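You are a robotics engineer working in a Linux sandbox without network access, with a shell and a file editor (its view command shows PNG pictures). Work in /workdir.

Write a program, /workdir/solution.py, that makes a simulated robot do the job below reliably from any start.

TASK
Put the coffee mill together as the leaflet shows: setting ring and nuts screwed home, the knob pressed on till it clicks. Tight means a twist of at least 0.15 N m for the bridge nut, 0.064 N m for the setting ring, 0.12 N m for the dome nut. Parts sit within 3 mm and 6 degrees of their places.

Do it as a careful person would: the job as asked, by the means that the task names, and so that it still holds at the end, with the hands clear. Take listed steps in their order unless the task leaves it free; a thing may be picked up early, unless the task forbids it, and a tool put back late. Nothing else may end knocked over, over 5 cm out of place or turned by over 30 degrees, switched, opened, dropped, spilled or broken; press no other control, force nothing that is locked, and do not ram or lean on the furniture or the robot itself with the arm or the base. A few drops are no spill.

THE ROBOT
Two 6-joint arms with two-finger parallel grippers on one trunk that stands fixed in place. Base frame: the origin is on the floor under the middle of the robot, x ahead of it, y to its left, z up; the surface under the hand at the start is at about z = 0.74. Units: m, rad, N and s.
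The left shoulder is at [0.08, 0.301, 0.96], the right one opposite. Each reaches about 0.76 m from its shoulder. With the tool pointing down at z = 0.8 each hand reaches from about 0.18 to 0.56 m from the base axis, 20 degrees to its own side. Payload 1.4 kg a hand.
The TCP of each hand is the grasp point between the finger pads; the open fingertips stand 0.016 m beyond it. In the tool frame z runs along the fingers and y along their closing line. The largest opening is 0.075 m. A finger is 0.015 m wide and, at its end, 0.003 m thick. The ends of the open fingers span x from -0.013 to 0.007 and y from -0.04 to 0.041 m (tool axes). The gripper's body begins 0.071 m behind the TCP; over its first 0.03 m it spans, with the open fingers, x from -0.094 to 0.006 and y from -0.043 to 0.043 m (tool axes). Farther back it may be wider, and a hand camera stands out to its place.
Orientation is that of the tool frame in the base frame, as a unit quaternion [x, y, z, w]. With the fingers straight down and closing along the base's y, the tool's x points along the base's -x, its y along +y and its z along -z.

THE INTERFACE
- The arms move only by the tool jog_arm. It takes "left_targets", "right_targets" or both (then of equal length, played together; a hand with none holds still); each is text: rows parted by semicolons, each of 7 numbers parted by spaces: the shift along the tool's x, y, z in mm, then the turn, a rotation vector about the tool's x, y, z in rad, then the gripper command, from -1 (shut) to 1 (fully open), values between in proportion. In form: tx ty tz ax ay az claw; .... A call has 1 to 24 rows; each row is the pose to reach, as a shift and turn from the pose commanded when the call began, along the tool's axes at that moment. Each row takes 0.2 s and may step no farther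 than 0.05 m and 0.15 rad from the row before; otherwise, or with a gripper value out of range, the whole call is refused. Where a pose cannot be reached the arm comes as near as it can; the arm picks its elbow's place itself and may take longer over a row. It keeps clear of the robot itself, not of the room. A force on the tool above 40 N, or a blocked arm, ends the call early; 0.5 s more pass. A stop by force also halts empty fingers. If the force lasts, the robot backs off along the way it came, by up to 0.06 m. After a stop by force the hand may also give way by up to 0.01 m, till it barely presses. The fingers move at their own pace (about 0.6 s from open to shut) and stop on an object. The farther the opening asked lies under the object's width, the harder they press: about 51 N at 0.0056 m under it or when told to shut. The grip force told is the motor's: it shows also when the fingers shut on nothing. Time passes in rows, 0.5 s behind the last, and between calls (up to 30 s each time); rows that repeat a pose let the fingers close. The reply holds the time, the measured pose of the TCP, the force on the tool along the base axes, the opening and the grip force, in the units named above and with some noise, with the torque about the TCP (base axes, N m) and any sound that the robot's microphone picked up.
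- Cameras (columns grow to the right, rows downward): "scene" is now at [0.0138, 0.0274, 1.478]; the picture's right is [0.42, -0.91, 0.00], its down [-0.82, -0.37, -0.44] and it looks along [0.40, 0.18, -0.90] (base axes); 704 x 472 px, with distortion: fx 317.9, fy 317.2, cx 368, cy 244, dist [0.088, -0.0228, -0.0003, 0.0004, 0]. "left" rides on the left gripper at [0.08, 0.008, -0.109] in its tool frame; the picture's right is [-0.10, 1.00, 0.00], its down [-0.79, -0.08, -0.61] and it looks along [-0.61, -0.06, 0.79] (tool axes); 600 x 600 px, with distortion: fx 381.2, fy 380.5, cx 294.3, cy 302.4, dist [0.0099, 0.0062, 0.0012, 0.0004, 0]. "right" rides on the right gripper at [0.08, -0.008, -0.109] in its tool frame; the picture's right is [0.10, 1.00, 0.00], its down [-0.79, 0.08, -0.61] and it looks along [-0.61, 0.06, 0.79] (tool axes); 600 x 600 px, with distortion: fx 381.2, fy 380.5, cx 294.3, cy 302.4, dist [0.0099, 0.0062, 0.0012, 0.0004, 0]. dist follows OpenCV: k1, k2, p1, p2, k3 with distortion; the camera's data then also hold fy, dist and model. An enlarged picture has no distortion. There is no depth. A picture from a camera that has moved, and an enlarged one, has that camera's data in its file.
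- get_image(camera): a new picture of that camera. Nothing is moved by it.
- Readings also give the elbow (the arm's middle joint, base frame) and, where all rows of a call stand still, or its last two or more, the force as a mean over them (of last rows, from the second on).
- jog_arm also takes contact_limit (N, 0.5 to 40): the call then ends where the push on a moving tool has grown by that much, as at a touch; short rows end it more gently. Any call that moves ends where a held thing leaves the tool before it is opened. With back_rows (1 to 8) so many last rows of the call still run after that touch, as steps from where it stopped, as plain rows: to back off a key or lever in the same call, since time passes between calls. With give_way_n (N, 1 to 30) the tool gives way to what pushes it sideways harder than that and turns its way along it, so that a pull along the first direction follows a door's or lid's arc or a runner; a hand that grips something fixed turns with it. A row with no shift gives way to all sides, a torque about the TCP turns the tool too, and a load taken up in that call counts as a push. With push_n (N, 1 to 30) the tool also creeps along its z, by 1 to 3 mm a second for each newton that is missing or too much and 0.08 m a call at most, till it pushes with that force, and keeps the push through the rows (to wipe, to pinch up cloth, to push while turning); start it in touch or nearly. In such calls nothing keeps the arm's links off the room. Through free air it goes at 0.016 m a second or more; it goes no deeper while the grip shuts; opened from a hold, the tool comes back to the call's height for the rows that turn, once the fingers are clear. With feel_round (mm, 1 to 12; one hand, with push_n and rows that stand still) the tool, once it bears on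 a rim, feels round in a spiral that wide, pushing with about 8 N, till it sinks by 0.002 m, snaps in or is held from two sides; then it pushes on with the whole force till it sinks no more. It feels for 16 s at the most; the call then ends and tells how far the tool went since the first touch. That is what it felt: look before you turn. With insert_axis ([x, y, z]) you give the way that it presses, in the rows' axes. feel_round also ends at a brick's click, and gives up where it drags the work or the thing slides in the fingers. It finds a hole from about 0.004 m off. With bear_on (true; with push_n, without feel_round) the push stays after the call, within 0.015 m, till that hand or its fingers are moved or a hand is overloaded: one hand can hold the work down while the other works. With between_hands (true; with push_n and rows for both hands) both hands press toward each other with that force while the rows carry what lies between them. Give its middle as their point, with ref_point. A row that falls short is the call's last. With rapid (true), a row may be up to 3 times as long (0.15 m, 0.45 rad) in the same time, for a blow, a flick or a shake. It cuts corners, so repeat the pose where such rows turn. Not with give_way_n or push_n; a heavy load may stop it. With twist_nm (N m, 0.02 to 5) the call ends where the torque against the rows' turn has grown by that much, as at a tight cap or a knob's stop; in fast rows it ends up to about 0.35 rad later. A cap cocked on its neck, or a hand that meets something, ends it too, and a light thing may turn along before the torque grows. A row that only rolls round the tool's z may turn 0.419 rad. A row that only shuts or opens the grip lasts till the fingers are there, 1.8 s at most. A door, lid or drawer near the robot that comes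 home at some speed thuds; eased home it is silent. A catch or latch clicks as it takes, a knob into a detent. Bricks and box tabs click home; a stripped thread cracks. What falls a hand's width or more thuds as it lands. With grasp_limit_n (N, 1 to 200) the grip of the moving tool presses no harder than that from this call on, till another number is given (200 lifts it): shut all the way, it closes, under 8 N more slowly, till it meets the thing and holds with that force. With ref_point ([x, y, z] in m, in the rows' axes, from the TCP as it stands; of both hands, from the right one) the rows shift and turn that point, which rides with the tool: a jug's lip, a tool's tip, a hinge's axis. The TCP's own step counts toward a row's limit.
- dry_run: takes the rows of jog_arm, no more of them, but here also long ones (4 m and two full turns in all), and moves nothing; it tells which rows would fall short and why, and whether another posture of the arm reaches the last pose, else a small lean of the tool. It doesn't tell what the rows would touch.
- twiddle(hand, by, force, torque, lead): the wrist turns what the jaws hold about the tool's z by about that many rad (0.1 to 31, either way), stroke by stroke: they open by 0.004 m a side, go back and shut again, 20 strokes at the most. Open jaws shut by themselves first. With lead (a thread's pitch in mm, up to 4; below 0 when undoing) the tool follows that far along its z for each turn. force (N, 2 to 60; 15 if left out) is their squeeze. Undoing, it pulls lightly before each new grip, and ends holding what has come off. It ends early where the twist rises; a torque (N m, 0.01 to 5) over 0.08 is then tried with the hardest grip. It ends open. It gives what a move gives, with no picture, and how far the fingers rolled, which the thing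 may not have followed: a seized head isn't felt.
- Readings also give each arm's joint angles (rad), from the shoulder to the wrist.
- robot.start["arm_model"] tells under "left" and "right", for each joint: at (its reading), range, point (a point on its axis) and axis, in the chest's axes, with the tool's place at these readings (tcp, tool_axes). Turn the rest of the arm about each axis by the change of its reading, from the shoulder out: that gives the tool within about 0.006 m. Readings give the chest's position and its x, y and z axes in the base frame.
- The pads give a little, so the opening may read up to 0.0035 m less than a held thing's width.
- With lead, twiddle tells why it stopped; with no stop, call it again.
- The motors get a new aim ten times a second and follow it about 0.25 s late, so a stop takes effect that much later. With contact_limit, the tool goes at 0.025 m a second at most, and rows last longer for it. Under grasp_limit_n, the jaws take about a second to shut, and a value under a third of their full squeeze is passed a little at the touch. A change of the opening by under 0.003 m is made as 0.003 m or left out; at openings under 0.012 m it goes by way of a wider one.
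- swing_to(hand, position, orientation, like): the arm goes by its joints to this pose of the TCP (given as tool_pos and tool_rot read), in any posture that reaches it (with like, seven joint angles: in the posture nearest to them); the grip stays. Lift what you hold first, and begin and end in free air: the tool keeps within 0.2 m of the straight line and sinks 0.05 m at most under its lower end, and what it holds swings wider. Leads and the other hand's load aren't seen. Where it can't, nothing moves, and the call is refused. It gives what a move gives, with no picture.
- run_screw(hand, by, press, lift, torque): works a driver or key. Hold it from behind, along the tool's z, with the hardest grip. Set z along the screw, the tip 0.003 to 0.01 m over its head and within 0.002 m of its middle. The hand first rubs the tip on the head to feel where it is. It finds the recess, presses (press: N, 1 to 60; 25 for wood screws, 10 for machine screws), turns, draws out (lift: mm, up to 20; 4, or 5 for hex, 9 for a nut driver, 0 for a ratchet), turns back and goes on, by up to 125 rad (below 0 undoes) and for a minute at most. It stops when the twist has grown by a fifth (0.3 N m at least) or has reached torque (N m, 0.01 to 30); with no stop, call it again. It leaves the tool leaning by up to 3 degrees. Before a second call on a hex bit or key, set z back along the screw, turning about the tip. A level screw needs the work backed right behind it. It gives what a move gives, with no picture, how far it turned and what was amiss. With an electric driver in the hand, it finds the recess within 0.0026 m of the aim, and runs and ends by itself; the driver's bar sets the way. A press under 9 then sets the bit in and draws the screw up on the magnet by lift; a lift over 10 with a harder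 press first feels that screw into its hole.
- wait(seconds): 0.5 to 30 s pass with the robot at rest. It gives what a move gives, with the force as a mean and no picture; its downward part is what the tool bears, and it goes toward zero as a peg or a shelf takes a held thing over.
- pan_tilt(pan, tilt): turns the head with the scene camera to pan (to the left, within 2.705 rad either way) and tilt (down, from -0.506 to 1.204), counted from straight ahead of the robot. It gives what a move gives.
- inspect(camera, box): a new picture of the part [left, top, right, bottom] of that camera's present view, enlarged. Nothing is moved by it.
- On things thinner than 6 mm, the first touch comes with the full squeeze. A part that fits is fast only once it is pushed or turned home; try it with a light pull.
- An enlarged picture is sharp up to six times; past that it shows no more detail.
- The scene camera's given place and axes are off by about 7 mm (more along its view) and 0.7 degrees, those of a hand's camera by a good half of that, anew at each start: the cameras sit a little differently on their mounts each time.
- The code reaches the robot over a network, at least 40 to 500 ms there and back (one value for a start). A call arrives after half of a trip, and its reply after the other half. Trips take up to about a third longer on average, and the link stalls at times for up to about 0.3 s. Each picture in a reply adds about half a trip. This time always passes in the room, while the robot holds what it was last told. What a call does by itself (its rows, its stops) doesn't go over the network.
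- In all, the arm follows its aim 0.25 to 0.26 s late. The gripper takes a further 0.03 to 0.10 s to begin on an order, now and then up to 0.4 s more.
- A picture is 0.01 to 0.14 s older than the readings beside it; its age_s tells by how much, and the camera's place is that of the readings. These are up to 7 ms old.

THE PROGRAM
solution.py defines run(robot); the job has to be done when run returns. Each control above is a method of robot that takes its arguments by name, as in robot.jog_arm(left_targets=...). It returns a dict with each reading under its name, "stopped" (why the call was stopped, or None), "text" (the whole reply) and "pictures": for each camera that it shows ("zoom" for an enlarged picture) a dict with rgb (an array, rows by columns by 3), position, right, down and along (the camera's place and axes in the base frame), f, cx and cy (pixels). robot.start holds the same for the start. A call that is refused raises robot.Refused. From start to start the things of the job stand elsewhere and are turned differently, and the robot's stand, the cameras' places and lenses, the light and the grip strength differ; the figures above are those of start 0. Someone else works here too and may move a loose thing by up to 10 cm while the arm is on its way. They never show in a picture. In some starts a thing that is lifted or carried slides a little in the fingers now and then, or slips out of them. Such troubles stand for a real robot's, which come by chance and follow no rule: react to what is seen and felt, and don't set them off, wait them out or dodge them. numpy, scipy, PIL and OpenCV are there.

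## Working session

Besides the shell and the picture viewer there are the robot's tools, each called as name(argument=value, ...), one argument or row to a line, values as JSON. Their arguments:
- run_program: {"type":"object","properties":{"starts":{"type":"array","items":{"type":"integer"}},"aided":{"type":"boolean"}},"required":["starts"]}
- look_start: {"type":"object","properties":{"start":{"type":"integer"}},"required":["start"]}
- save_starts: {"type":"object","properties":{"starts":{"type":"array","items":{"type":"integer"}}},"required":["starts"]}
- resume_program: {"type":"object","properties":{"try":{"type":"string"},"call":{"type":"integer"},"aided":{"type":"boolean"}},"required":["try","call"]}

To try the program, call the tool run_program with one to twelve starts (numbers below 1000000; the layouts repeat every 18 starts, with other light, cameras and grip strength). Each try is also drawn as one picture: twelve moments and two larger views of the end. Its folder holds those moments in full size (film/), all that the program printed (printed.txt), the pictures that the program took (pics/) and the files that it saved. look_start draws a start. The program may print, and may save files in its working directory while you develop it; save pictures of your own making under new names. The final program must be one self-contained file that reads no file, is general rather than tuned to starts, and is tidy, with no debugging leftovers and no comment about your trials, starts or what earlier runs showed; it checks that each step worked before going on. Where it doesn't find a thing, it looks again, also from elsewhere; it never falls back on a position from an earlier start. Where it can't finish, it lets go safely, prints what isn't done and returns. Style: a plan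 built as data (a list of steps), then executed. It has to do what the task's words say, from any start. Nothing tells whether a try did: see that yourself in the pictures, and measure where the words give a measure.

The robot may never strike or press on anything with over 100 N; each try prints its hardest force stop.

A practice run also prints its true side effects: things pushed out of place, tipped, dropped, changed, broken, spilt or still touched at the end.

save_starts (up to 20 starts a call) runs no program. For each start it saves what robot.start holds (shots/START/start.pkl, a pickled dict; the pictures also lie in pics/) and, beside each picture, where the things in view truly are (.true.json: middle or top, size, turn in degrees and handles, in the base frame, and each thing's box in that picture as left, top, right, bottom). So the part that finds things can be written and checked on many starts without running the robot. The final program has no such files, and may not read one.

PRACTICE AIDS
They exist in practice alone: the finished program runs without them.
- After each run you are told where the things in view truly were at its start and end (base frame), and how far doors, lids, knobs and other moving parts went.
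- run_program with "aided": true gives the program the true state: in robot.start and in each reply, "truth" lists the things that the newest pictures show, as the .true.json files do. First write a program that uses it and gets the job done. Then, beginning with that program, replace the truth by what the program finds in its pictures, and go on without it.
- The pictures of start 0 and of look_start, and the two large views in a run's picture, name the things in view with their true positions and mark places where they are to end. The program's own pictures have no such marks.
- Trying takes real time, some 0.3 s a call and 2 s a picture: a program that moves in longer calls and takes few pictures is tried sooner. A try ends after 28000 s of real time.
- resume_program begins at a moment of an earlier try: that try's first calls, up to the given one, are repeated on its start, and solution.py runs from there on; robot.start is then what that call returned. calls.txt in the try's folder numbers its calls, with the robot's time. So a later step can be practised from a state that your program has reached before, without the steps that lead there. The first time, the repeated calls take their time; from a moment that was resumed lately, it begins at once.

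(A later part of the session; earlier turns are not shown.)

```bash
cd /workdir && cat src/00_head.py src/10_geometry.py src/20_mesh.py src/30_view.py src/35_kinematics.py
```

```text
import contextlib
import copy
import dataclasses
import itertools

import cv2
import numpy as np
from scipy.spatial import cKDTree
from scipy.spatial.transform import Rotation
# ---------------------------------------------------------------- rigid motions

MM = 0.001
UP = np.array([0.0, 0.0, 1.0])


def unit(v):
    v = np.asarray(v, float)
    return v / (np.linalg.norm(v, axis=-1, keepdims=True) + 1e-12)


def norm(v):
    return float(np.linalg.norm(v))


def skew(v):
    return np.array([[0, -v[2], v[1]], [v[2], 0, -v[0]], [-v[1], v[0], 0]])


def rot(v):
    return cv2.Rodrigues(np.array(v, float))[0]


def rotvec(R):
    return Rotation.from_matrix(R).as_rotvec()


def pose(R=None, p=(0, 0, 0)):
    T = np.eye(4)
    if R is not None:
        T[:3, :3] = R
    T[:3, 3] = p
    return T


def shift(x=0.0, y=0.0, z=0.0):
    return pose(None, (x, y, z))


def turn(x=0.0, y=0.0, z=0.0):
    return pose(rot((x, y, z)))


def inv(T):
    return pose(T[:3, :3].T, -T[:3, :3].T @ T[:3, 3])


def apply(T, points):
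    return np.asarray(points) @ T[:3, :3].T + T[:3, 3]


def nudged(T, d):
    """T shifted by d[:3] and turned about its own origin by d[3:], both in its parent's axes."""
    return pose(rot(d[3:]) @ T[:3, :3], T[:3, 3] + d[:3])


def gap(A, B):
    """The nudge that takes pose A to pose B."""
    return np.r_[B[:3, 3] - A[:3, 3], rotvec(B[:3, :3] @ A[:3, :3].T)]


def swing(a, b):
    """The least rotation that takes direction a to direction b."""
    axis = np.cross(a, b)
    if norm(axis) < 1e-9:
        axis = np.cross(a, (0.6, 0.8, 0.0)) * 1e-9
    return rot(axis / (norm(axis) + 1e-30) * np.arctan2(norm(axis), np.dot(a, b)))


def angle(a, b):
    return float(np.arccos(np.clip(np.dot(unit(a), unit(b)), -1, 1)))


def yaw_of(T):
    return float(np.arctan2(T[1, 0], T[0, 0]))


def wrap(a, period=2 * np.pi):
    return (a + period / 2) % period - period / 2
# ---------------------------------------------------------------- shapes

def circle(r, n=28, at=(0, 0)):
    a = (np.arange(n) + 0.5) * 2 * np.pi / n
    return np.c_[np.cos(a), np.sin(a)] * r * (1 + (np.pi / n) ** 2 / 3) + at


def rounded(width, depth, r=0.0, n=4):
    """Outline of a rectangle with round corners."""
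    a = np.linspace(0, np.pi / 2, n) if r else np.zeros(1)
    corners = ((1, 1), (-1, 1), (-1, -1), (1, -1))
    return np.vstack([np.c_[np.cos(a + k * np.pi / 2), np.sin(a + k * np.pi / 2)] * r
                      + (x * (width / 2 - r), y * (depth / 2 - r)) for k, (x, y) in enumerate(corners)])


def level(outline, z):
    return np.c_[outline, np.full(len(outline), float(z))]


def lathe(profile, n=28, at=(0, 0)):
    """Rings of a turned piece. The profile lists (radius, height), outward and up."""
    return np.array([level(circle(r, n, at), z) for r, z in profile])


def tube(bore, radius, height, bevel=0.0):
    """A ring whose outer edges are bevelled."""
    wall = [(radius - bevel, 0), (radius, bevel), (radius, height - bevel), (radius - bevel, height)]
    return lathe([(bore, 0), *(wall if bevel else wall[1:3]), (bore, height), (bore, 0)])


def capped(*rings):
    ends = [np.tile(ring.mean(0), (len(ring), 1)) for ring in (rings[0], rings[-1])]
    return np.array([ends[0], *rings, ends[1]])


def slab(outline, z0, z1):
    return capped(level(outline, z0), level(outline, z1))


def block(x0, x1, y0, y1, z0, z1):
    return slab(np.array([(x1, y1), (x0, y1), (x0, y0), (x1, y0)], float), z0, z1)


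class Shape:
    """A surface made of pieces (material, rings in mm), with the edges that can show in a picture.

    Marks are closed lines drawn on upward faces, such as the rims of holes. A turned shape is alike all round z."""

    CREASE = np.cos(np.radians(33))

    def __init__(self, pieces, marks=(), turned=False):
        self.turned = turned
        quads, paint, ends, sides = [], [], [], []
        for material, rings in pieces:
            a = rings * MM
            b = np.roll(a, -1, 1)
            face = unit(np.cross(b[1:] - a[:-1], a[1:] - b[:-1]))
            closed = np.allclose(a[0], a[-1])
            below = np.concatenate([face[-1:] if closed else face[:1], face[:-1]])
            quads.append(np.stack([a[:-1], b[:-1], b[1:], a[1:]], 2).reshape(-1, 4, 3))
            paint += [material] * len(quads[-1])
            ends += [np.stack([a[:-1], b[:-1]], 2), np.stack([a[:-1], a[1:]], 2)]
            sides += [np.stack([below, face], 2), np.stack([np.roll(face, 1, 1), face], 2)]
        ends = np.concatenate([e.reshape(-1, 2, 3) for e in ends])
        sides = np.concatenate([s.reshape(-1, 2, 3) for s in sides])
        bend = (sides[:, 0] * sides[:, 1]).sum(1)
        crease = bend < self.CREASE
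        keep = (bend < 0.9999) & (np.linalg.norm(ends[:, 0] - ends[:, 1], axis=1) > 1e-6)
        self.ends, self.sides, self.crease = ends[keep], sides[keep], crease[keep]
        for line in marks:
            self.ends = np.concatenate([self.ends, np.stack([line, np.roll(line, -1, 0)], 1) * MM])
            self.sides = np.concatenate([self.sides, np.tile(UP, (len(line), 2, 1))])
            self.crease = np.r_[self.crease, np.ones(len(line), bool)]
        quads = np.concatenate(quads)
        tris = np.concatenate([quads[:, :3], quads[:, [0, 2, 3]]])
        cross = np.cross(tris[:, 1] - tris[:, 0], tris[:, 2] - tris[:, 0])
        area = np.linalg.norm(cross, axis=1) / 2
        real = area > 1e-12
        self.tris, self.normals, self.area = tris[real], unit(cross[real]), area[real]
        self.paint = np.array(paint * 2)[real]
        self.corners = np.unique(self.tris.reshape(-1, 3).round(6), axis=0)
        self.low, self.high = self.corners.min(0), self.corners.max(0)
        self.centre = (self.low + self.high) / 2
        self.radius = np.linalg.norm(self.corners - self.centre, axis=1).max()
        self.grain = float(np.clip(np.sqrt(self.area.sum()) / 60, 0.6 * MM, 2.2 * MM))
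        self.skin = self.scatter(400)

    def scatter(self, count):
        """Points spread evenly over the surface, and the triangle that each lies on."""
        rng = np.random.default_rng(0)
        which = np.searchsorted(np.cumsum(self.area), (np.arange(count) + 0.5) / count * self.area.sum())
        weights = rng.dirichlet((1, 1, 1), count)
        return (self.tris[which] * weights[:, :, None]).sum(1), which

    def cloud(self):
        """Points close enough together to stand for the shape as an obstacle."""
        lines = [np.linspace(a, b, int(norm(b - a) / 0.002) + 2) for a, b in self.ends[self.crease]]
        points = np.vstack([*lines, self.scatter(min(5000, int(self.area.sum() / 0.002 ** 2)))[0]])
        return points[np.unique(np.rint(points / 0.002), axis=0, return_index=True)[1]]
# ---------------------------------------------------------------- pictures

class View:
    """A picture without distortion. T is where its camera is thought to be."""

    def __init__(self, picture):
        rgb = picture['rgb']
        self.f, self.c = float(picture['f']), np.array([picture['cx'], picture['cy']]) - 0.5
        if 'dist' in picture:
            given = np.array([[self.f, 0, self.c[0]], [0, picture['fy'], self.c[1]], [0, 0, 1]])
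            square = np.array([[self.f, 0, self.c[0]], [0, self.f, self.c[1]], [0, 0, 1]])
            maps = cv2.initUndistortRectifyMap(given, np.array(picture['dist'], float), None, square,
                                               rgb.shape[1::-1], cv2.CV_32FC1)
            rgb = cv2.remap(rgb, *maps, cv2.INTER_CUBIC, borderMode=cv2.BORDER_REPLICATE)
        self.rgb = rgb
        self.size = np.array(rgb.shape[1::-1])
        self.told = camera_pose(picture)
        self.T = self.told
        self.tone = np.log(cv2.GaussianBlur(rgb.astype(np.float32), (0, 0), 0.7) + 25)

    def pixels(self, points):
        """Where points given in the camera's frame show."""
        return points[..., :2] / np.maximum(points[..., 2:], 0.005) * self.f + self.c

    def project(self, points):
        return self.pixels(apply(inv(self.T), points))

    def rays(self, pixels):
        flat = (np.asarray(pixels, float) - self.c) / self.f
        return np.concatenate([flat, np.ones(flat.shape[:-1] + (1,))], -1) @ self.T[:3, :3].T

    def on_level(self, pixels, z):
        rays = self.rays(pixels)
        return self.T[:3, 3] + rays * (z - self.T[2, 3]) / np.minimum(rays[..., 2:], -1e-3)

    def within(self, pixels, margin=3):
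        return ((pixels > margin) & (pixels < self.size - 1 - margin)).all(-1)

    def contrast(self, pixels, normals, reach):
        """How sharply the colour changes along each normal, from -reach to reach pixels."""
        steps = np.arange(-reach - 1, reach + 2)[None, :, None] * normals[:, None]
        along = np.c_[-normals[:, 1], normals[:, 0]]
        line = sum(cv2.remap(self.tone, (pixels + k * along)[:, None].astype(np.float32) + steps.astype(np.float32),
                             None, cv2.INTER_LINEAR, borderMode=cv2.BORDER_REPLICATE) for k in (-1.5, 0, 1.5)) / 3
        return colour_change(line[:, 2:] - line[:, :-2])


def camera_pose(picture):
    axes = np.array([picture['right'], picture['down'], picture['along']], float).T
    return pose(Rotation.from_matrix(axes).as_matrix(), picture['position'])


def colour_change(step):
    """Size of a step in tone. A change of hue counts for more than one of brightness, which shadows also make."""
    grey = step.mean(-1, keepdims=True)
    return np.sqrt(grey[..., 0] ** 2 + 2 * ((step - grey) ** 2).sum(-1))


def hidden(points, solids, slack=0.0008):
    """Which points lie behind any of the solids (shape, pose), all in the camera's frame."""
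    depth = np.linalg.norm(points, axis=1)
    rays = points / depth[:, None]
    out = np.zeros(len(points), bool)
    for shape, T in solids:
        centre = apply(T, shape.centre)
        ahead = rays @ centre
        near = np.flatnonzero(~out & (centre @ centre - ahead ** 2 < shape.radius ** 2)
                              & (depth > ahead - shape.radius))
        if not len(near):
            continue
        eye = -T[:3, :3].T @ T[:3, 3]
        plane = ((shape.tris[:, 0] - eye) * shape.normals).sum(1)
        front = plane < 0
        a, b, c = (shape.tris[front] - eye).transpose(1, 0, 2)
        d = (rays[near] @ T[:3, :3]).astype(np.float32)
        inside = np.ones((len(near), len(a)), bool)
        for u, v in ((a, b), (b, c), (c, a)):
            inside &= d @ unit(np.cross(u, v)).T.astype(np.float32) <= 1e-7
        i, j = np.nonzero(inside)
        meet = plane[front][j] / np.minimum((d[i] * shape.normals[front][j]).sum(1), -1e-9)
        out[near[i[meet < depth[near[i]] - slack]]] = True
    return out


def outline(view, shape, T, others=(), count=200):
    """Points on the visible edges of a shape at T (camera's frame), in the shape's own frame.

    Returns the points, the edge each is on, and whether it lies on a silhouette."""
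    eye = -T[:3, :3].T @ T[:3, 3]
    facing = np.einsum('ijk,ik->ij', shape.sides, eye - shape.ends[:, 0]) > 0
    rim = facing[:, 0] != facing[:, 1]
    edges = np.flatnonzero(rim | shape.crease & facing[:, 0])
    ends = apply(T, shape.ends[edges])
    edges, ends = edges[ends[:, :, 2].max(1) > 0.02], ends[ends[:, :, 2].max(1) > 0.02]
    seen = np.clip(view.pixels(ends), -view.size, 2 * view.size)
    length = np.linalg.norm(seen[:, 1] - seen[:, 0], axis=1)
    total = np.cumsum(length)
    if not len(edges) or total[-1] < 8:
        return np.zeros((0, 3)), np.zeros(0, int), np.zeros(0, bool)
    marks = np.arange(1.0, total[-1], max(2.0, total[-1] / (count * 8)))
    k = np.searchsorted(total, marks)
    part = ((total[k] - marks) / length[k])[:, None]
    edges = edges[k]
    points = shape.ends[edges, 0] * part + shape.ends[edges, 1] * (1 - part)
    there = apply(T, points)
    keep = np.flatnonzero((there[:, 2] > 0.02) & view.within(view.pixels(there)))
    if len(keep) > 1.5 * count:
        keep = keep[np.linspace(0, len(keep) - 1, int(1.5 * count)).astype(int)]
    keep = keep[~hidden(there[keep], [(shape, T), *others])]
    return points[keep], edges[keep], rim[edges[keep]]


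def edge_normals(view, shape, T, points, edges):
    way = unit(shape.ends[edges, 1] - shape.ends[edges, 0])
    along = unit(view.pixels(apply(T, points + way * 1e-4)) - view.pixels(apply(T, points)))
    return np.c_[-along[:, 1], along[:, 0]]


def peaks(contrast, count=4):
    """Offsets and strengths of the sharpest edges in each row of a contrast table."""
    left, middle, right = contrast[:, :-2], contrast[:, 1:-1], contrast[:, 2:]
    strength = np.where((middle > left) & (middle >= right), middle, 0)
    best = np.argsort(-strength, 1)[:, :count]
    left, middle, right, strength = (np.take_along_axis(v, best, 1) for v in (left, middle, right, strength))
    offset = best + 1 - (contrast.shape[1] - 1) / 2 + 0.5 * (left - right) / np.minimum(left - 2 * middle + right, -1e-6)
    return np.where(strength > 0, offset, 1e3), strength ** 2 / (strength ** 2 + 0.07 ** 2)


class EdgeMap:
    """Edge strength in a part of a picture by direction, tolerant to a pixel or two, for sliding outlines over it."""

    WAYS = 8

    def __init__(self, view, low, high, scale):
        margin = 10 / scale
        self.corner = np.clip(low - margin, 0, view.size - 2 * margin).astype(int)
        far = np.clip(high + margin, self.corner + 2 * margin, view.size).astype(int)
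        self.scale = scale
        tone = cv2.resize(view.tone[self.corner[1]:far[1], self.corner[0]:far[0]], None, fx=scale, fy=scale,
                          interpolation=cv2.INTER_AREA)
        mix = np.vstack([np.full(3, 1 / 3), np.sqrt(2) * (np.eye(3) - 1 / 3)]).astype(np.float32)
        gx, gy = (cv2.transform(cv2.Sobel(tone, cv2.CV_32F, *d, scale=0.25), mix) for d in ((1, 0), (0, 1)))
        xx, xy, yy = (np.einsum('ijk,ijk->ij', a, b) for a, b in ((gx, gx), (gx, gy), (gy, gy)))
        whole = xx + yy + 1e-9
        power = whole / (whole + 0.07 ** 2)
        self.maps = []
        for a in np.arange(self.WAYS) * np.pi / self.WAYS:
            c, s = float(np.cos(a)), float(np.sin(a))
            share = (c * c * xx + 2 * c * s * xy + s * s * yy) / whole
            share *= share
            strength = cv2.GaussianBlur(cv2.dilate(power * share * share, np.ones((3, 3), np.uint8)), (0, 0), 1.2)
            self.maps.append(strength - 0.6 * cv2.blur(strength, (15, 15)))

    def slide(self, pixels, normals, reach):
        """Mean edge strength under an outline for each shift of up to reach (x, y) of this map's pixels."""
        height, width = self.maps[0].shape
        rx, ry = reach
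        total = np.zeros((2 * ry + 1, 2 * rx + 1), np.float32)
        ways = np.rint(np.arctan2(normals[:, 1], normals[:, 0]) / np.pi * self.WAYS).astype(int) % self.WAYS
        for (x, y), way in zip(np.rint((pixels - self.corner + 0.5) * self.scale - 0.5).astype(int).tolist(), ways.tolist()):
            x0, x1, y0, y1 = max(x - rx, 0), min(x + rx + 1, width), max(y - ry, 0), min(y + ry + 1, height)
            if x0 < x1 and y0 < y1:
                total[y0 - y + ry:y1 - y + ry, x0 - x + rx:x1 - x + rx] += self.maps[way][y0:y1, x0:x1]
        return total / max(len(pixels), 1)
# ---------------------------------------------------------------- the arm's geometry

SIDES = {'left': -1.0, 'right': 1.0}
UPPER_ARM, FOREARM, WRIST = 0.264, np.array([-0.06, 0.245]), 0.074
TCP = np.array([0.044, 0.0, 0.1663])
LIMITS = np.array([(-1.9, 1.9), (-0.7, 2.05), (0.45, 2.8), (-1.535, 1.535), (-1.535, 1.535), (-2.059, 2.059)])


def foot(hand):
    return np.array([0.06, -0.3 * SIDES[hand], 0.96])


def about(axis, angles):
    """Rotations about x, y or z (0, 1, 2) by each of the angles."""
    i, j = (axis + 1) % 3, (axis + 2) % 3
    R = np.zeros(np.shape(angles) + (3, 3))
    R[..., axis, axis] = 1
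    R[..., i, i] = R[..., j, j] = np.cos(angles)
    R[..., j, i] = np.sin(angles)
    R[..., i, j] = -R[..., j, i]
    return R


def skeleton(hand, q):
    """The tool's pose, and a point on each joint's axis with the axis itself."""
    links = ((0, 0, 0), (0.02, 0, 0), (0, 0, UPPER_ARM), (FOREARM[0], 0, FOREARM[1]), (0, 0, WRIST), (0, 0, 0))
    R, p, points, axes = np.eye(3), foot(hand), [], []
    for link, axis, value in zip(links, (2, 1, 1, 1, 0, 2), q):
        p = p + R @ link
        R = R @ about(axis, value)
        points.append(p)
        axes.append(R[:, axis])
    return pose(R, p + R @ TCP), np.array(points), np.array(axes)


def forward(hand, q):
    return skeleton(hand, q)[0]


def jacobian(hand, q):
    T, points, axes = skeleton(hand, q)
    return np.vstack([np.cross(axes, T[:3, 3] - points).T, axes.T])


def inverse(hand, T):
    """Joint angles, elbow up, for one tool pose or many. Out of reach the arm is stretched past its limit."""
    R = T[..., :3, :3]
    wrist = T[..., :3, 3] - R @ TCP - foot(hand)
    yaw = np.arctan2(wrist[..., 1], wrist[..., 0])
    R = about(2, -yaw) @ R
    pitch = np.arctan2(R[..., 0, 2], R[..., 2, 2]) % (2 * np.pi)
    out = np.hypot(wrist[..., 0], wrist[..., 1]) - 0.02 - WRIST * np.sin(pitch)
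    up = wrist[..., 2] - WRIST * np.cos(pitch)
    fore = norm(FOREARM)
    bend = np.arccos(np.clip((out ** 2 + up ** 2 - UPPER_ARM ** 2 - fore ** 2) / (2 * UPPER_ARM * fore), -1, 1))
    shoulder = np.arctan2(out, up) - np.arctan2(fore * np.sin(bend), UPPER_ARM + fore * np.cos(bend))
    elbow = bend - np.arctan2(*FOREARM)
    return np.stack([yaw, shoulder, elbow, pitch - shoulder - elbow, -np.arcsin(np.clip(R[..., 1, 2], -1, 1)),
                     np.arctan2(R[..., 1, 0], R[..., 1, 1])], -1)


def leeway(q):
    """How far the joints are from their limits."""
    return np.minimum(q - LIMITS[:, 0], LIMITS[:, 1] - q).min(-1)


def joint_angles(hand, readings):
    """The joints' readings, counted alike for both arms."""
    yaw, shoulder, _, elbow, pitch, sway, roll = readings
    side = SIDES[hand]
    return np.array([side * yaw, shoulder, elbow, pitch, side * (sway - np.pi / 2), side * roll])


def weight_torques(hand, q):
    """What the links' weight does to each joint (N m)."""
    T, points, axes = skeleton(hand, q)
    centres = np.array([points[0], points[1:3].mean(0), points[2:4].mean(0), points[4], points[5],
                        apply(T, (-0.035, 0, -0.09))])
    weights = -9.81 * np.array([0, 1.47, 0.98, 0.47, 0.4, 0.8])[:, None] * UP
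    return np.array([axes[j] @ np.cross(centres[j:] - points[j], weights[j:]).sum(0) for j in range(6)])
```

```bash
cd /workdir && cat src/40_shapes.py src/42_hand.py src/45_rest.py src/50_belief.py src/55_match.py
```

```text
# ---------------------------------------------------------------- what the things look like (mm)

def case_shape():
    plate, hole, seat = rounded(123.7, 123.7, 6.0, 7), circle(17.5), circle(22.4)
    top = [level(hole, 57.8), level(plate, 57.8), level(plate, 71.8), level(seat, 71.9), level(seat, 61.9),
           level(hole, 61.9), level(hole, 57.8)]
    pillars = [('brass', lathe([(5.7, 71.8), (5.7, 108.1), (0, 108.1)], 20, (x, 0))) for x in (-51, 51)]
    studs = [('steel', lathe([(2.7, 108.1), (2.7, 127.3), (1.9, 128.4), (0, 128.4)], 16, (x, 0))) for x in (-51, 51)]
    wood = [slab(rounded(126.6, 126.6, 1.0), 2.6, 9.8), block(-54.6, -45.4, -54.6, 54.6, 9.8, 57.8),
            block(45.4, 54.6, -54.6, 54.6, 9.8, 57.8), block(-45.4, 45.4, 45.4, 54.5, 9.8, 57.8), np.array(top)]
    bar = ('black', block(-45, 45, -8.8, 8.8, 53, 57.7))
    return Shape([('walnut', piece) for piece in wood] + pillars + studs + [bar], [level(circle(4.7), 57.8)])


def drawer_shape():
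    outer, inner = rounded(87.6, 94.5) + (0, 13.3), rounded(78.0, 89.7) + (0, 10.9)
    box = capped(level(outer, 0.2), level(outer, 37.5), level(inner, 37.5), level(inner, 5.0))
    knob = lathe([(4.0, 0), (4.0, 10.4), (8.9, 10.4), (8.9, 19.9), (0, 19.9)], 20) @ rot((np.pi / 2, 0, 0)).T
    return Shape([('walnut', block(-49.6, 49.6, -41.2, -34.0, 0.3, 43.5)), ('brass', knob + (0, -41.2, 24.0)),
                  ('oak', box)])


def bridge_shape():
    a = np.linspace(-np.pi / 2, np.pi / 2, 9)
    b = np.linspace(0.75, np.pi - 0.75, 8)
    half = np.vstack([np.c_[np.cos(a), np.sin(a)] * 10.8 + (51, 0), np.c_[np.cos(b), np.sin(b)] * 15.85])
    holes = [circle(7.6), circle(3.8, 16, (-51, 0)), circle(3.8, 16, (51, 0))]
    return Shape([('black', slab(np.vstack([half, -half]), 0.5, 7.7))], [level(hole, 7.7) for hole in holes])


def crank_shape():
    return Shape([('black', lathe([(0, 0.2), (11.8, 0.2), (11.8, 9.5), (0, 9.5)])),
                  ('black', block(10, 76, -5.7, 5.7, 5.2, 8.4)),
                  ('black', lathe([(0, 5.2), (8.9, 5.2), (8.9, 9.0), (0, 9.0)], 24, (82, 0))),
                  ('steel', lathe([(2.7, 9.0), (2.7, 26.6), (0, 26.6)], 16, (82, 0)))],
                 [level(rounded(6.1, 6.1), 9.5)])


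def board_shape(*fixtures):
    return Shape([('pine', piece) for piece in (slab(rounded(279.3, 299.7), 0.2, 9.6), *fixtures)])


def peg(x, y, *profile):
    return lathe([*profile, (0, profile[-1][1])], 16, (x, y))


def turned(paint, profile):
    return Shape([(paint, profile)], turned=True)


SHAPES = {
    'case': case_shape(),
    'drawer': drawer_shape(),
    'ring burr': turned('steel', lathe([(15.0, 0), (21.8, 0), (21.8, 17.4), (21.3, 17.9), (18.7, 17.9), (15.0, 0)], 36)),
    'spindle': turned('steel', lathe([(0, 0), (4.0, 0), (4.0, 5.0), (13.5, 5.0), (13.5, 10.0), (6.7, 27.0), (3.9, 27.0),
                                      (3.9, 82.2), (3.1, 83.0), (3.1, 94.1), (2.4, 94.1), (2.4, 103.2), (0, 103.2)], 20)),
    'funnel': turned('brass', lathe([(22.6, 0.3), (26.0, 0.3), (26.0, 8.5), (41.8, 35.8), (39.7, 35.8), (22.6, 8.7),
                                     (22.6, 0.3)], 44)),
    'bridge': bridge_shape(),
    'bush': turned('copper', lathe([(4.4, 0.2), (6.9, 0.2), (6.9, 6.2), (10.9, 6.2), (10.9, 14.0), (10.3, 14.8),
                                    (4.4, 14.8), (4.4, 0.2)])),
    'bridge nut': turned('brass', tube(3.5, 9.6, 10.9, 0.6)),
    'thrust washer': turned('red', tube(4.6, 14.0, 1.9)),
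    'setting ring': turned('brass', tube(4.3, 17.5, 8.9, 0.7)),
    'lock washer': turned('steel', tube(4.6, 11.9, 1.8)),
    'crank': crank_shape(),
    'dome nut': turned('steel', lathe([(0, 0), (8.6, 0), (8.6, 12.2), (4.0, 15.8), (0, 15.8)])),
    'knob': turned('walnut', lathe([(0, 0.2), (8.4, 0.2), (9.0, 6.6), (13.5, 21.0), (13.8, 23.6), (11.5, 31.2),
                                    (5.8, 33.9), (0, 34.8)])),
    'left board': board_shape(lathe([(9, 9.6), (9, 17), (4.5, 17), (4.5, 9.6)], 16, (70, 25)),
                              block(28, 36, -86, -46, 9.6, 19), block(88, 96, -86, -46, 9.6, 19)),
    'right board': board_shape(peg(-14, 92, (8, 9.6), (8, 19), (3.5, 19), (3.5, 22)),
                               peg(-92, 4, (8, 9.6), (8, 19), (3.5, 19), (3.5, 22)), peg(-92, 92, (3.5, 9.6), (3.5, 22)),
                               block(-18, -10, -16, 24, 9.6, 19), block(44, 52, -10, 18, 9.6, 24)),
    'leaflet': Shape([('paper', capped(*(np.array([(x, -96.5, 0), (x, 96.5, 0), (x, 0, 265)], float)
                                         for x in (-210, 210))))]),
}
NAMES = [name for kind in SHAPES for name in ((kind + ' 1', kind + ' 2') if kind == 'bridge nut' else (kind,))]
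# What the heavier things weigh in the hand (kg), and where (mm). The case is never lifted.
MASSES = {'case': (0.0, (0, 0, 0)), 'drawer': (0.08, (0, 0, 15)), 'ring burr': (0.08, (0, 0, 8)), 'spindle': (0.08, (0, 0, 27)),
          'funnel': (0.08, (0, 0, 20)), 'bridge': (0.1, (0, 0, 4)), 'setting ring': (0.06, (0, 0, 4)),
          'crank': (0.05, (27, 0, 7))}
# ---------------------------------------------------------------- the hand and what it takes up (tool axes)

TIP = 0.016
WIDEST = 0.075
# Sections of a finger in mm: z, far edge, near edge, inner bevel, thickness at the near and far edge, bevel's start.
FINGER = np.array([(-71, -94, 7.2, 5, 25, 25, -17), (-60, -94, 7.2, 5, 25, 25, -17), (-52, -73, 7.8, 4.7, 21.4, 23.2, -17),
                   (-41, -50, 7.2, 2.6, 18.5, 19.5, -14), (-28, -36.8, 7.2, 2.2, 13, 13.7, -8.3),
                   (-11, -25.6, 6.8, 1.2, 6.3, 6.3, 0.3), (0, -19, 6.5, 0.5, 4.8, 4.5, 5.9),
                   (14.8, -6.3, 6.4, 0.7, 2.2, 2.2, 6), (16, -3.5, 4.8, 0.1, 1.3, 1.8, 3.5)], float)
# Boxes (low and high corner): palm, wrist motors, the camera's strut, the camera.
HOUSINGS = np.array([[(-95, -50, -101), (7, 50, -71)], [(-76, -32, -200), (-12, 32, -101)],
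                     [(-20, -15, -130), (80, 15, -104)], [(70, -24, -135), (103, 24, -101)]]) * MM
PLATE = Shape([('black', block(-100, 150, -450, 450, 810, 893))])
PALM = Shape([('black', block(-95, 8, -58, 58, -101, -68))])
SHELL = Shape([('black', block(*(box / MM).T.ravel())) for box in HOUSINGS])
LINKS = [(radius, Shape([('black', lathe([(0, -40), (radius / MM, -40), (radius / MM, length / MM + 40),
                                          (0, length / MM + 40)], 8))]))
         for radius, length in ((0.05, UPPER_ARM), (0.045, norm(FOREARM)), (0.042, WRIST))]


def fingers_shape(opening):
    sections = [np.array([(far, 0), (start, 0), (near, bevel), (near, thick), (far, thick_far)]) + (0, opening / 2 / MM)
                for _, far, near, bevel, thick, thick_far, start in FINGER]
    return Shape([('black', capped(*(level((s * (1, side))[::side], z) for s, z in zip(sections, FINGER[:, 0]))))
                  for side in (-1, 1)])


def box_distance(points, low, high):
    return np.linalg.norm(np.maximum(np.maximum(low - points, points - high), 0), axis=-1)


def finger_distance(points, opening):
    """About how far points (tool axes) are from the fingers."""
    x, y, z = points.T
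    far, thick = (np.interp(z, FINGER[:, 0] * MM, FINGER[:, k] * MM) for k in (1, 5))
    across = np.abs(y) - opening / 2
    outside = [np.maximum(z - TIP, -0.071 - z), np.maximum((far - x) * 0.72, x - 0.007),
               np.maximum(-across, (across - thick) * 0.95)]
    return np.linalg.norm(np.maximum(outside, 0), axis=0) + np.minimum(np.max(outside, 0), 0)


def hand_corners(opening):
    """Points on the fingers' edges, and the corners of the housings."""
    z = np.array([16, 14.8, 8, 0, -11, -28, -44, -60])
    far, near, thick = (np.interp(z, FINGER[:, 0], FINGER[:, k]) for k in (1, 2, 5))
    fingers = [np.c_[x, side * (opening / 2 / MM + y), z] * MM for x in (far, near) for y in (0 * z, thick) for side in (-1, 1)]
    boxes = [(x, y, z) for box in HOUSINGS for x in box[:, 0] for y in box[:, 1] for z in box[:, 2]]
    return np.vstack(fingers), np.array(boxes)
# ---------------------------------------------------------------- how things lie

# Turned things that can lie on their side, and by how much their axis is then off the vertical (degrees).
LYING = {'spindle': 96.8, 'bush': 90, 'bridge nut': 90, 'setting ring': 90, 'dome nut': 88, 'knob': 74, 'ring burr': 90}


def lying(kind):
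    """The pose of a thing on its side, with its middle over the origin."""
    T = turn(y=np.radians(LYING[kind]))
    T[:3, 3] = -apply(T, SHAPES[kind].centre)[0], 0, -apply(T, SHAPES[kind].corners)[:, 2].min()
    return T
# ---------------------------------------------------------------- what is known, and how well

class Frame:
    """A pose, and how a change in each of the unknowns would nudge it."""

    def __init__(self, T, J):
        self.T, self.J = T, J

    def __matmul__(self, local):
        T = self.T @ local
        J = self.J.copy()
        J[:3] -= skew(T[:3, 3] - self.T[:3, 3]) @ self.J[3:]
        return Frame(T, J)

    def seen_from(self, other):
        local = inv(other.T) @ self.T
        return Frame(local, twice(other.T[:3, :3].T) @ (self.J - (other @ local).J))


def twice(R):
    return np.kron(np.eye(2), R)


def spread(*deviations):
    return np.diag(np.square(np.hstack(deviations)))


class Belief:
    """One Kalman filter over all unknown poses and calibrations."""

    ROOM = 240

    def __init__(self):
        self.values, self.slots = {}, {}
        self.P = np.zeros((self.ROOM, self.ROOM))

    def put(self, name, value, covariance):
        """Set an unknown afresh, independent of all others."""
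        if name not in self.slots:
            first = max((s.stop for s in self.slots.values()), default=0)
            self.slots[name] = slice(first, first + len(covariance))
        s = self.slots[name]
        self.values[name] = value
        self.P[s] = self.P[:, s] = 0
        self.P[s, s] = covariance

    def blur(self, name, covariance, keep=1.0):
        s = self.slots[name]
        if keep < 1:
            self.values[name] = self.values[name] * keep
            self.P[s] *= keep
            self.P[:, s] *= keep
        self.P[s, s] += covariance

    def fixed(self, T):
        return Frame(T, np.zeros((6, self.ROOM)))

    def follow(self, parent, name):
        """The frame that the unknown pose of this name makes within its parent."""
        frame = parent @ self.values[name]
        frame.J[:, self.slots[name]] += twice(parent.T[:3, :3])
        return frame

    def replace(self, name, frame):
        """Let the unknown pose of this name be a frame derived from the others."""
        s = self.slots[name]
        rows = frame.J @ self.P
        own = rows @ frame.J.T
        self.P[s], self.P[:, s] = rows, rows.T
        self.P[s, s] = own
        self.values[name] = frame.T

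    def doubt(self, frame):
        return frame.J @ self.P @ frame.J.T

    def learn(self, J, information, pull):
        """Take in a measurement of J times the unknowns: its information, and that times the surprise."""
        PJ = self.P @ J.T
        gain = PJ @ np.linalg.inv(np.eye(len(J)) + information @ J @ PJ)
        step = gain @ pull
        self.P -= gain @ information @ PJ.T
        self.P = (self.P + self.P.T) / 2
        for name, value in self.values.items():
            change = step[self.slots[name]]
            self.values[name] = nudged(value, change) if value.ndim == 2 else value + change

    def observe(self, J, surprise, deviations):
        weights = np.diag(1 / np.square(deviations))
        self.learn(J, weights, weights @ surprise)
# ---------------------------------------------------------------- fitting a shape to a picture

class Trace:
    """The visible edges of a shape at T (camera's frame), and how a nudge of T would move them across themselves."""

    def __init__(self, view, shape, T, others, count=160):
        self.view, self.shape = view, shape
        self.points, self.edges, self.rim = outline(view, shape, T, others, count)
        self.move(T)

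    def move(self, T):
        view, shape = self.view, self.shape
        self.T = T
        there = apply(T, self.points)
        self.pixels = view.pixels(there)
        self.normals = edge_normals(view, shape, T, self.points, self.edges)
        self.zoom = view.f / max(np.median(there[:, 2]), 0.03) if len(there) else 1.0
        push = np.c_[self.normals, -(self.normals * there[:, :2]).sum(1) / there[:, 2]] * view.f / there[:, 2:]
        twist = np.cross(there - T[:3, 3], push)
        if shape.turned:
            twist -= np.outer(twist @ T[:3, 2], T[:3, 2])
        swell = (push * (unit(shape.sides[self.edges].sum(1)) @ T[:3, :3].T)).sum(1)
        self.slopes = np.c_[push, twist, swell]


class Fit:
    """A shape drawn onto the edges of a picture, beginning at start. It is expected at mean, with that doubt.

    A seventh unknown lets the shape swell a little, so that bevels and glare do not pass for distance."""

    def __init__(self, view, shape, start, mean, doubt, others, width):
        stiffness = np.linalg.inv(np.pad(doubt, (0, 1)) + spread([2e-5] * 3, [2e-4] * 3, 1.5e-4))
        trace = Trace(view, shape, start, others)
        self.T, self.quality, self.trace = start, 0.0, trace
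        finest = max(0.8, 0.16 * MM * trace.zoom)
        widths = np.geomspace(max(width, finest), finest, 2 + int(2 * np.log2(max(width / finest, 1))))
        for k, width in enumerate(widths):
            if k and k == len(widths) - 2:
                trace = Trace(view, shape, self.T, others)
            if len(trace.points) < 12:
                return
            trace.move(self.T)
            J = trace.slopes
            offsets, strengths = peaks(view.contrast(trace.pixels, trace.normals, int(3 * width + 2)))
            home, step = np.r_[gap(self.T, mean), 0], np.zeros(7)
            for _ in range(4):
                near = strengths * np.exp(-0.5 * ((offsets - (J @ step)[:, None]) / width) ** 2)
                total = near.sum(1)
                found, trust = (near * offsets).sum(1) / (total + 1e-12), total / (total + 0.15)
                weights = trust * min(0.25, 16 / len(J)) / width ** 2
                information, pull = J.T @ (J * weights[:, None]), J.T @ (weights * found)
                step = np.linalg.solve(information * 8 + stiffness, pull * 8 + stiffness @ home)
            self.T = nudged(self.T, step[:6])
        self.trace, self.hits = trace, near.max(1)
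        self.quality = float(self.hits.mean())
        share = information[:6, 6] / (information[6, 6] + stiffness[6, 6])
        self.information = information[:6, :6] - np.outer(share, information[6, :6])
        self.pull = pull[:6] - share * pull[6] - self.information @ home[:6]
        moved = np.linalg.solve(self.information + stiffness[:6, :6], self.pull)
        self.surprise = float(moved @ stiffness[:6, :6] @ moved)

    def merit(self):
        return self.quality - 0.006 * self.surprise if self.quality else -1.0


def likely_starts(view, trace, doubt, count=3):
    """Poses within the doubt at which the traced edges lie best on those of the picture."""
    T, pixels = trace.T, trace.pixels
    there = apply(T, trace.points)
    centre = there.mean(0)
    flat = np.c_[np.eye(2), -centre[:2] / centre[2]] * view.f / centre[2]
    slide = flat @ np.c_[np.eye(3), -skew(centre - T[:3, 3])]
    scatter = slide @ doubt @ slide.T + np.eye(2)
    gain = doubt @ slide.T @ np.linalg.inv(scatter)
    sizes, ways = np.linalg.eigh(doubt - gain @ slide @ doubt)
    root = ways * np.sqrt(np.maximum(sizes, 0))
    _, bends, modes = np.linalg.svd(trace.slopes[:, :6] @ root / np.sqrt(len(pixels)), full_matrices=False)
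    scale = min(1.0, 1 / (trace.shape.grain * trace.zoom) * 1.3, 3.0 / max(bends[0], 1e-3))
    steps = [np.linspace(-2.4, 2.4, n + 1)[:-1] + 2.4 / n for n in np.clip(bends[:3] * scale, 0, 3).round().astype(int) * 2 + 1]
    reach = np.minimum(np.sqrt(np.diag(scatter)) * 3.5 + 2, 200)
    edges = EdgeMap(view, pixels.min(0) - reach - 3 * bends[0], pixels.max(0) + reach + 3 * bends[0], scale)
    reach = np.ceil(reach * scale).astype(int)
    shifts = np.stack(np.meshgrid(*(np.arange(-r, r + 1) / scale for r in reach)), -1)
    unlikely = 0.006 * np.einsum('ijk,kl,ijl->ij', shifts, np.linalg.inv(scatter), shifts)
    some = np.linspace(0, len(pixels) - 1, min(len(pixels), 70)).astype(int)
    found = []
    for amounts in itertools.product(*steps):
        bend = root @ modes[:3].T @ amounts
        score = edges.slide(view.pixels(apply(nudged(T, bend), trace.points[some])), trace.normals[some], reach)
        score = score - unlikely - 0.006 * np.dot(amounts, amounts)
        found += [(score[at], bend + gain @ shifts[at]) for at in summits(score, count)]
    found.sort(key=lambda item: -item[0])
    kept = []
    for score, nudge in found:
        apart = (np.sqrt(np.mean((trace.slopes[:, :6] @ (nudge - other)) ** 2)) * scale > 1.6 for other in kept)
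        if len(kept) < count and score > found[0][0] - 0.12 and all(apart):
            kept.append(nudge)
    return [nudged(T, nudge) for nudge in kept], 1.6 / scale


def summits(score, count):
    """Where a table has its highest local maxima."""
    score = np.ascontiguousarray(score, np.float32)
    rows, columns = np.nonzero(score >= cv2.dilate(score, np.ones((5, 5), np.uint8)))
    best = np.argsort(-score[rows, columns])[:count]
    return list(zip(rows[best], columns[best]))


def match(view, shape, T, doubt, others):
    """The best fit of a shape that is expected at T (camera's frame), or None if too little of it shows."""
    trace = Trace(view, shape, T, others)
    if len(trace.points) < 16:
        return None
    slopes = trace.slopes[:, :6]
    width = 1.5 * np.sqrt(np.mean(((slopes @ doubt) * slopes).sum(1)))
    starts = [T]
    if width > max(2.0, 0.6 * shape.grain * trace.zoom):
        starts, width = likely_starts(view, trace, doubt)
    return max((Fit(view, shape, start, T, doubt, others, width) for start in starts), key=Fit.merit)
```

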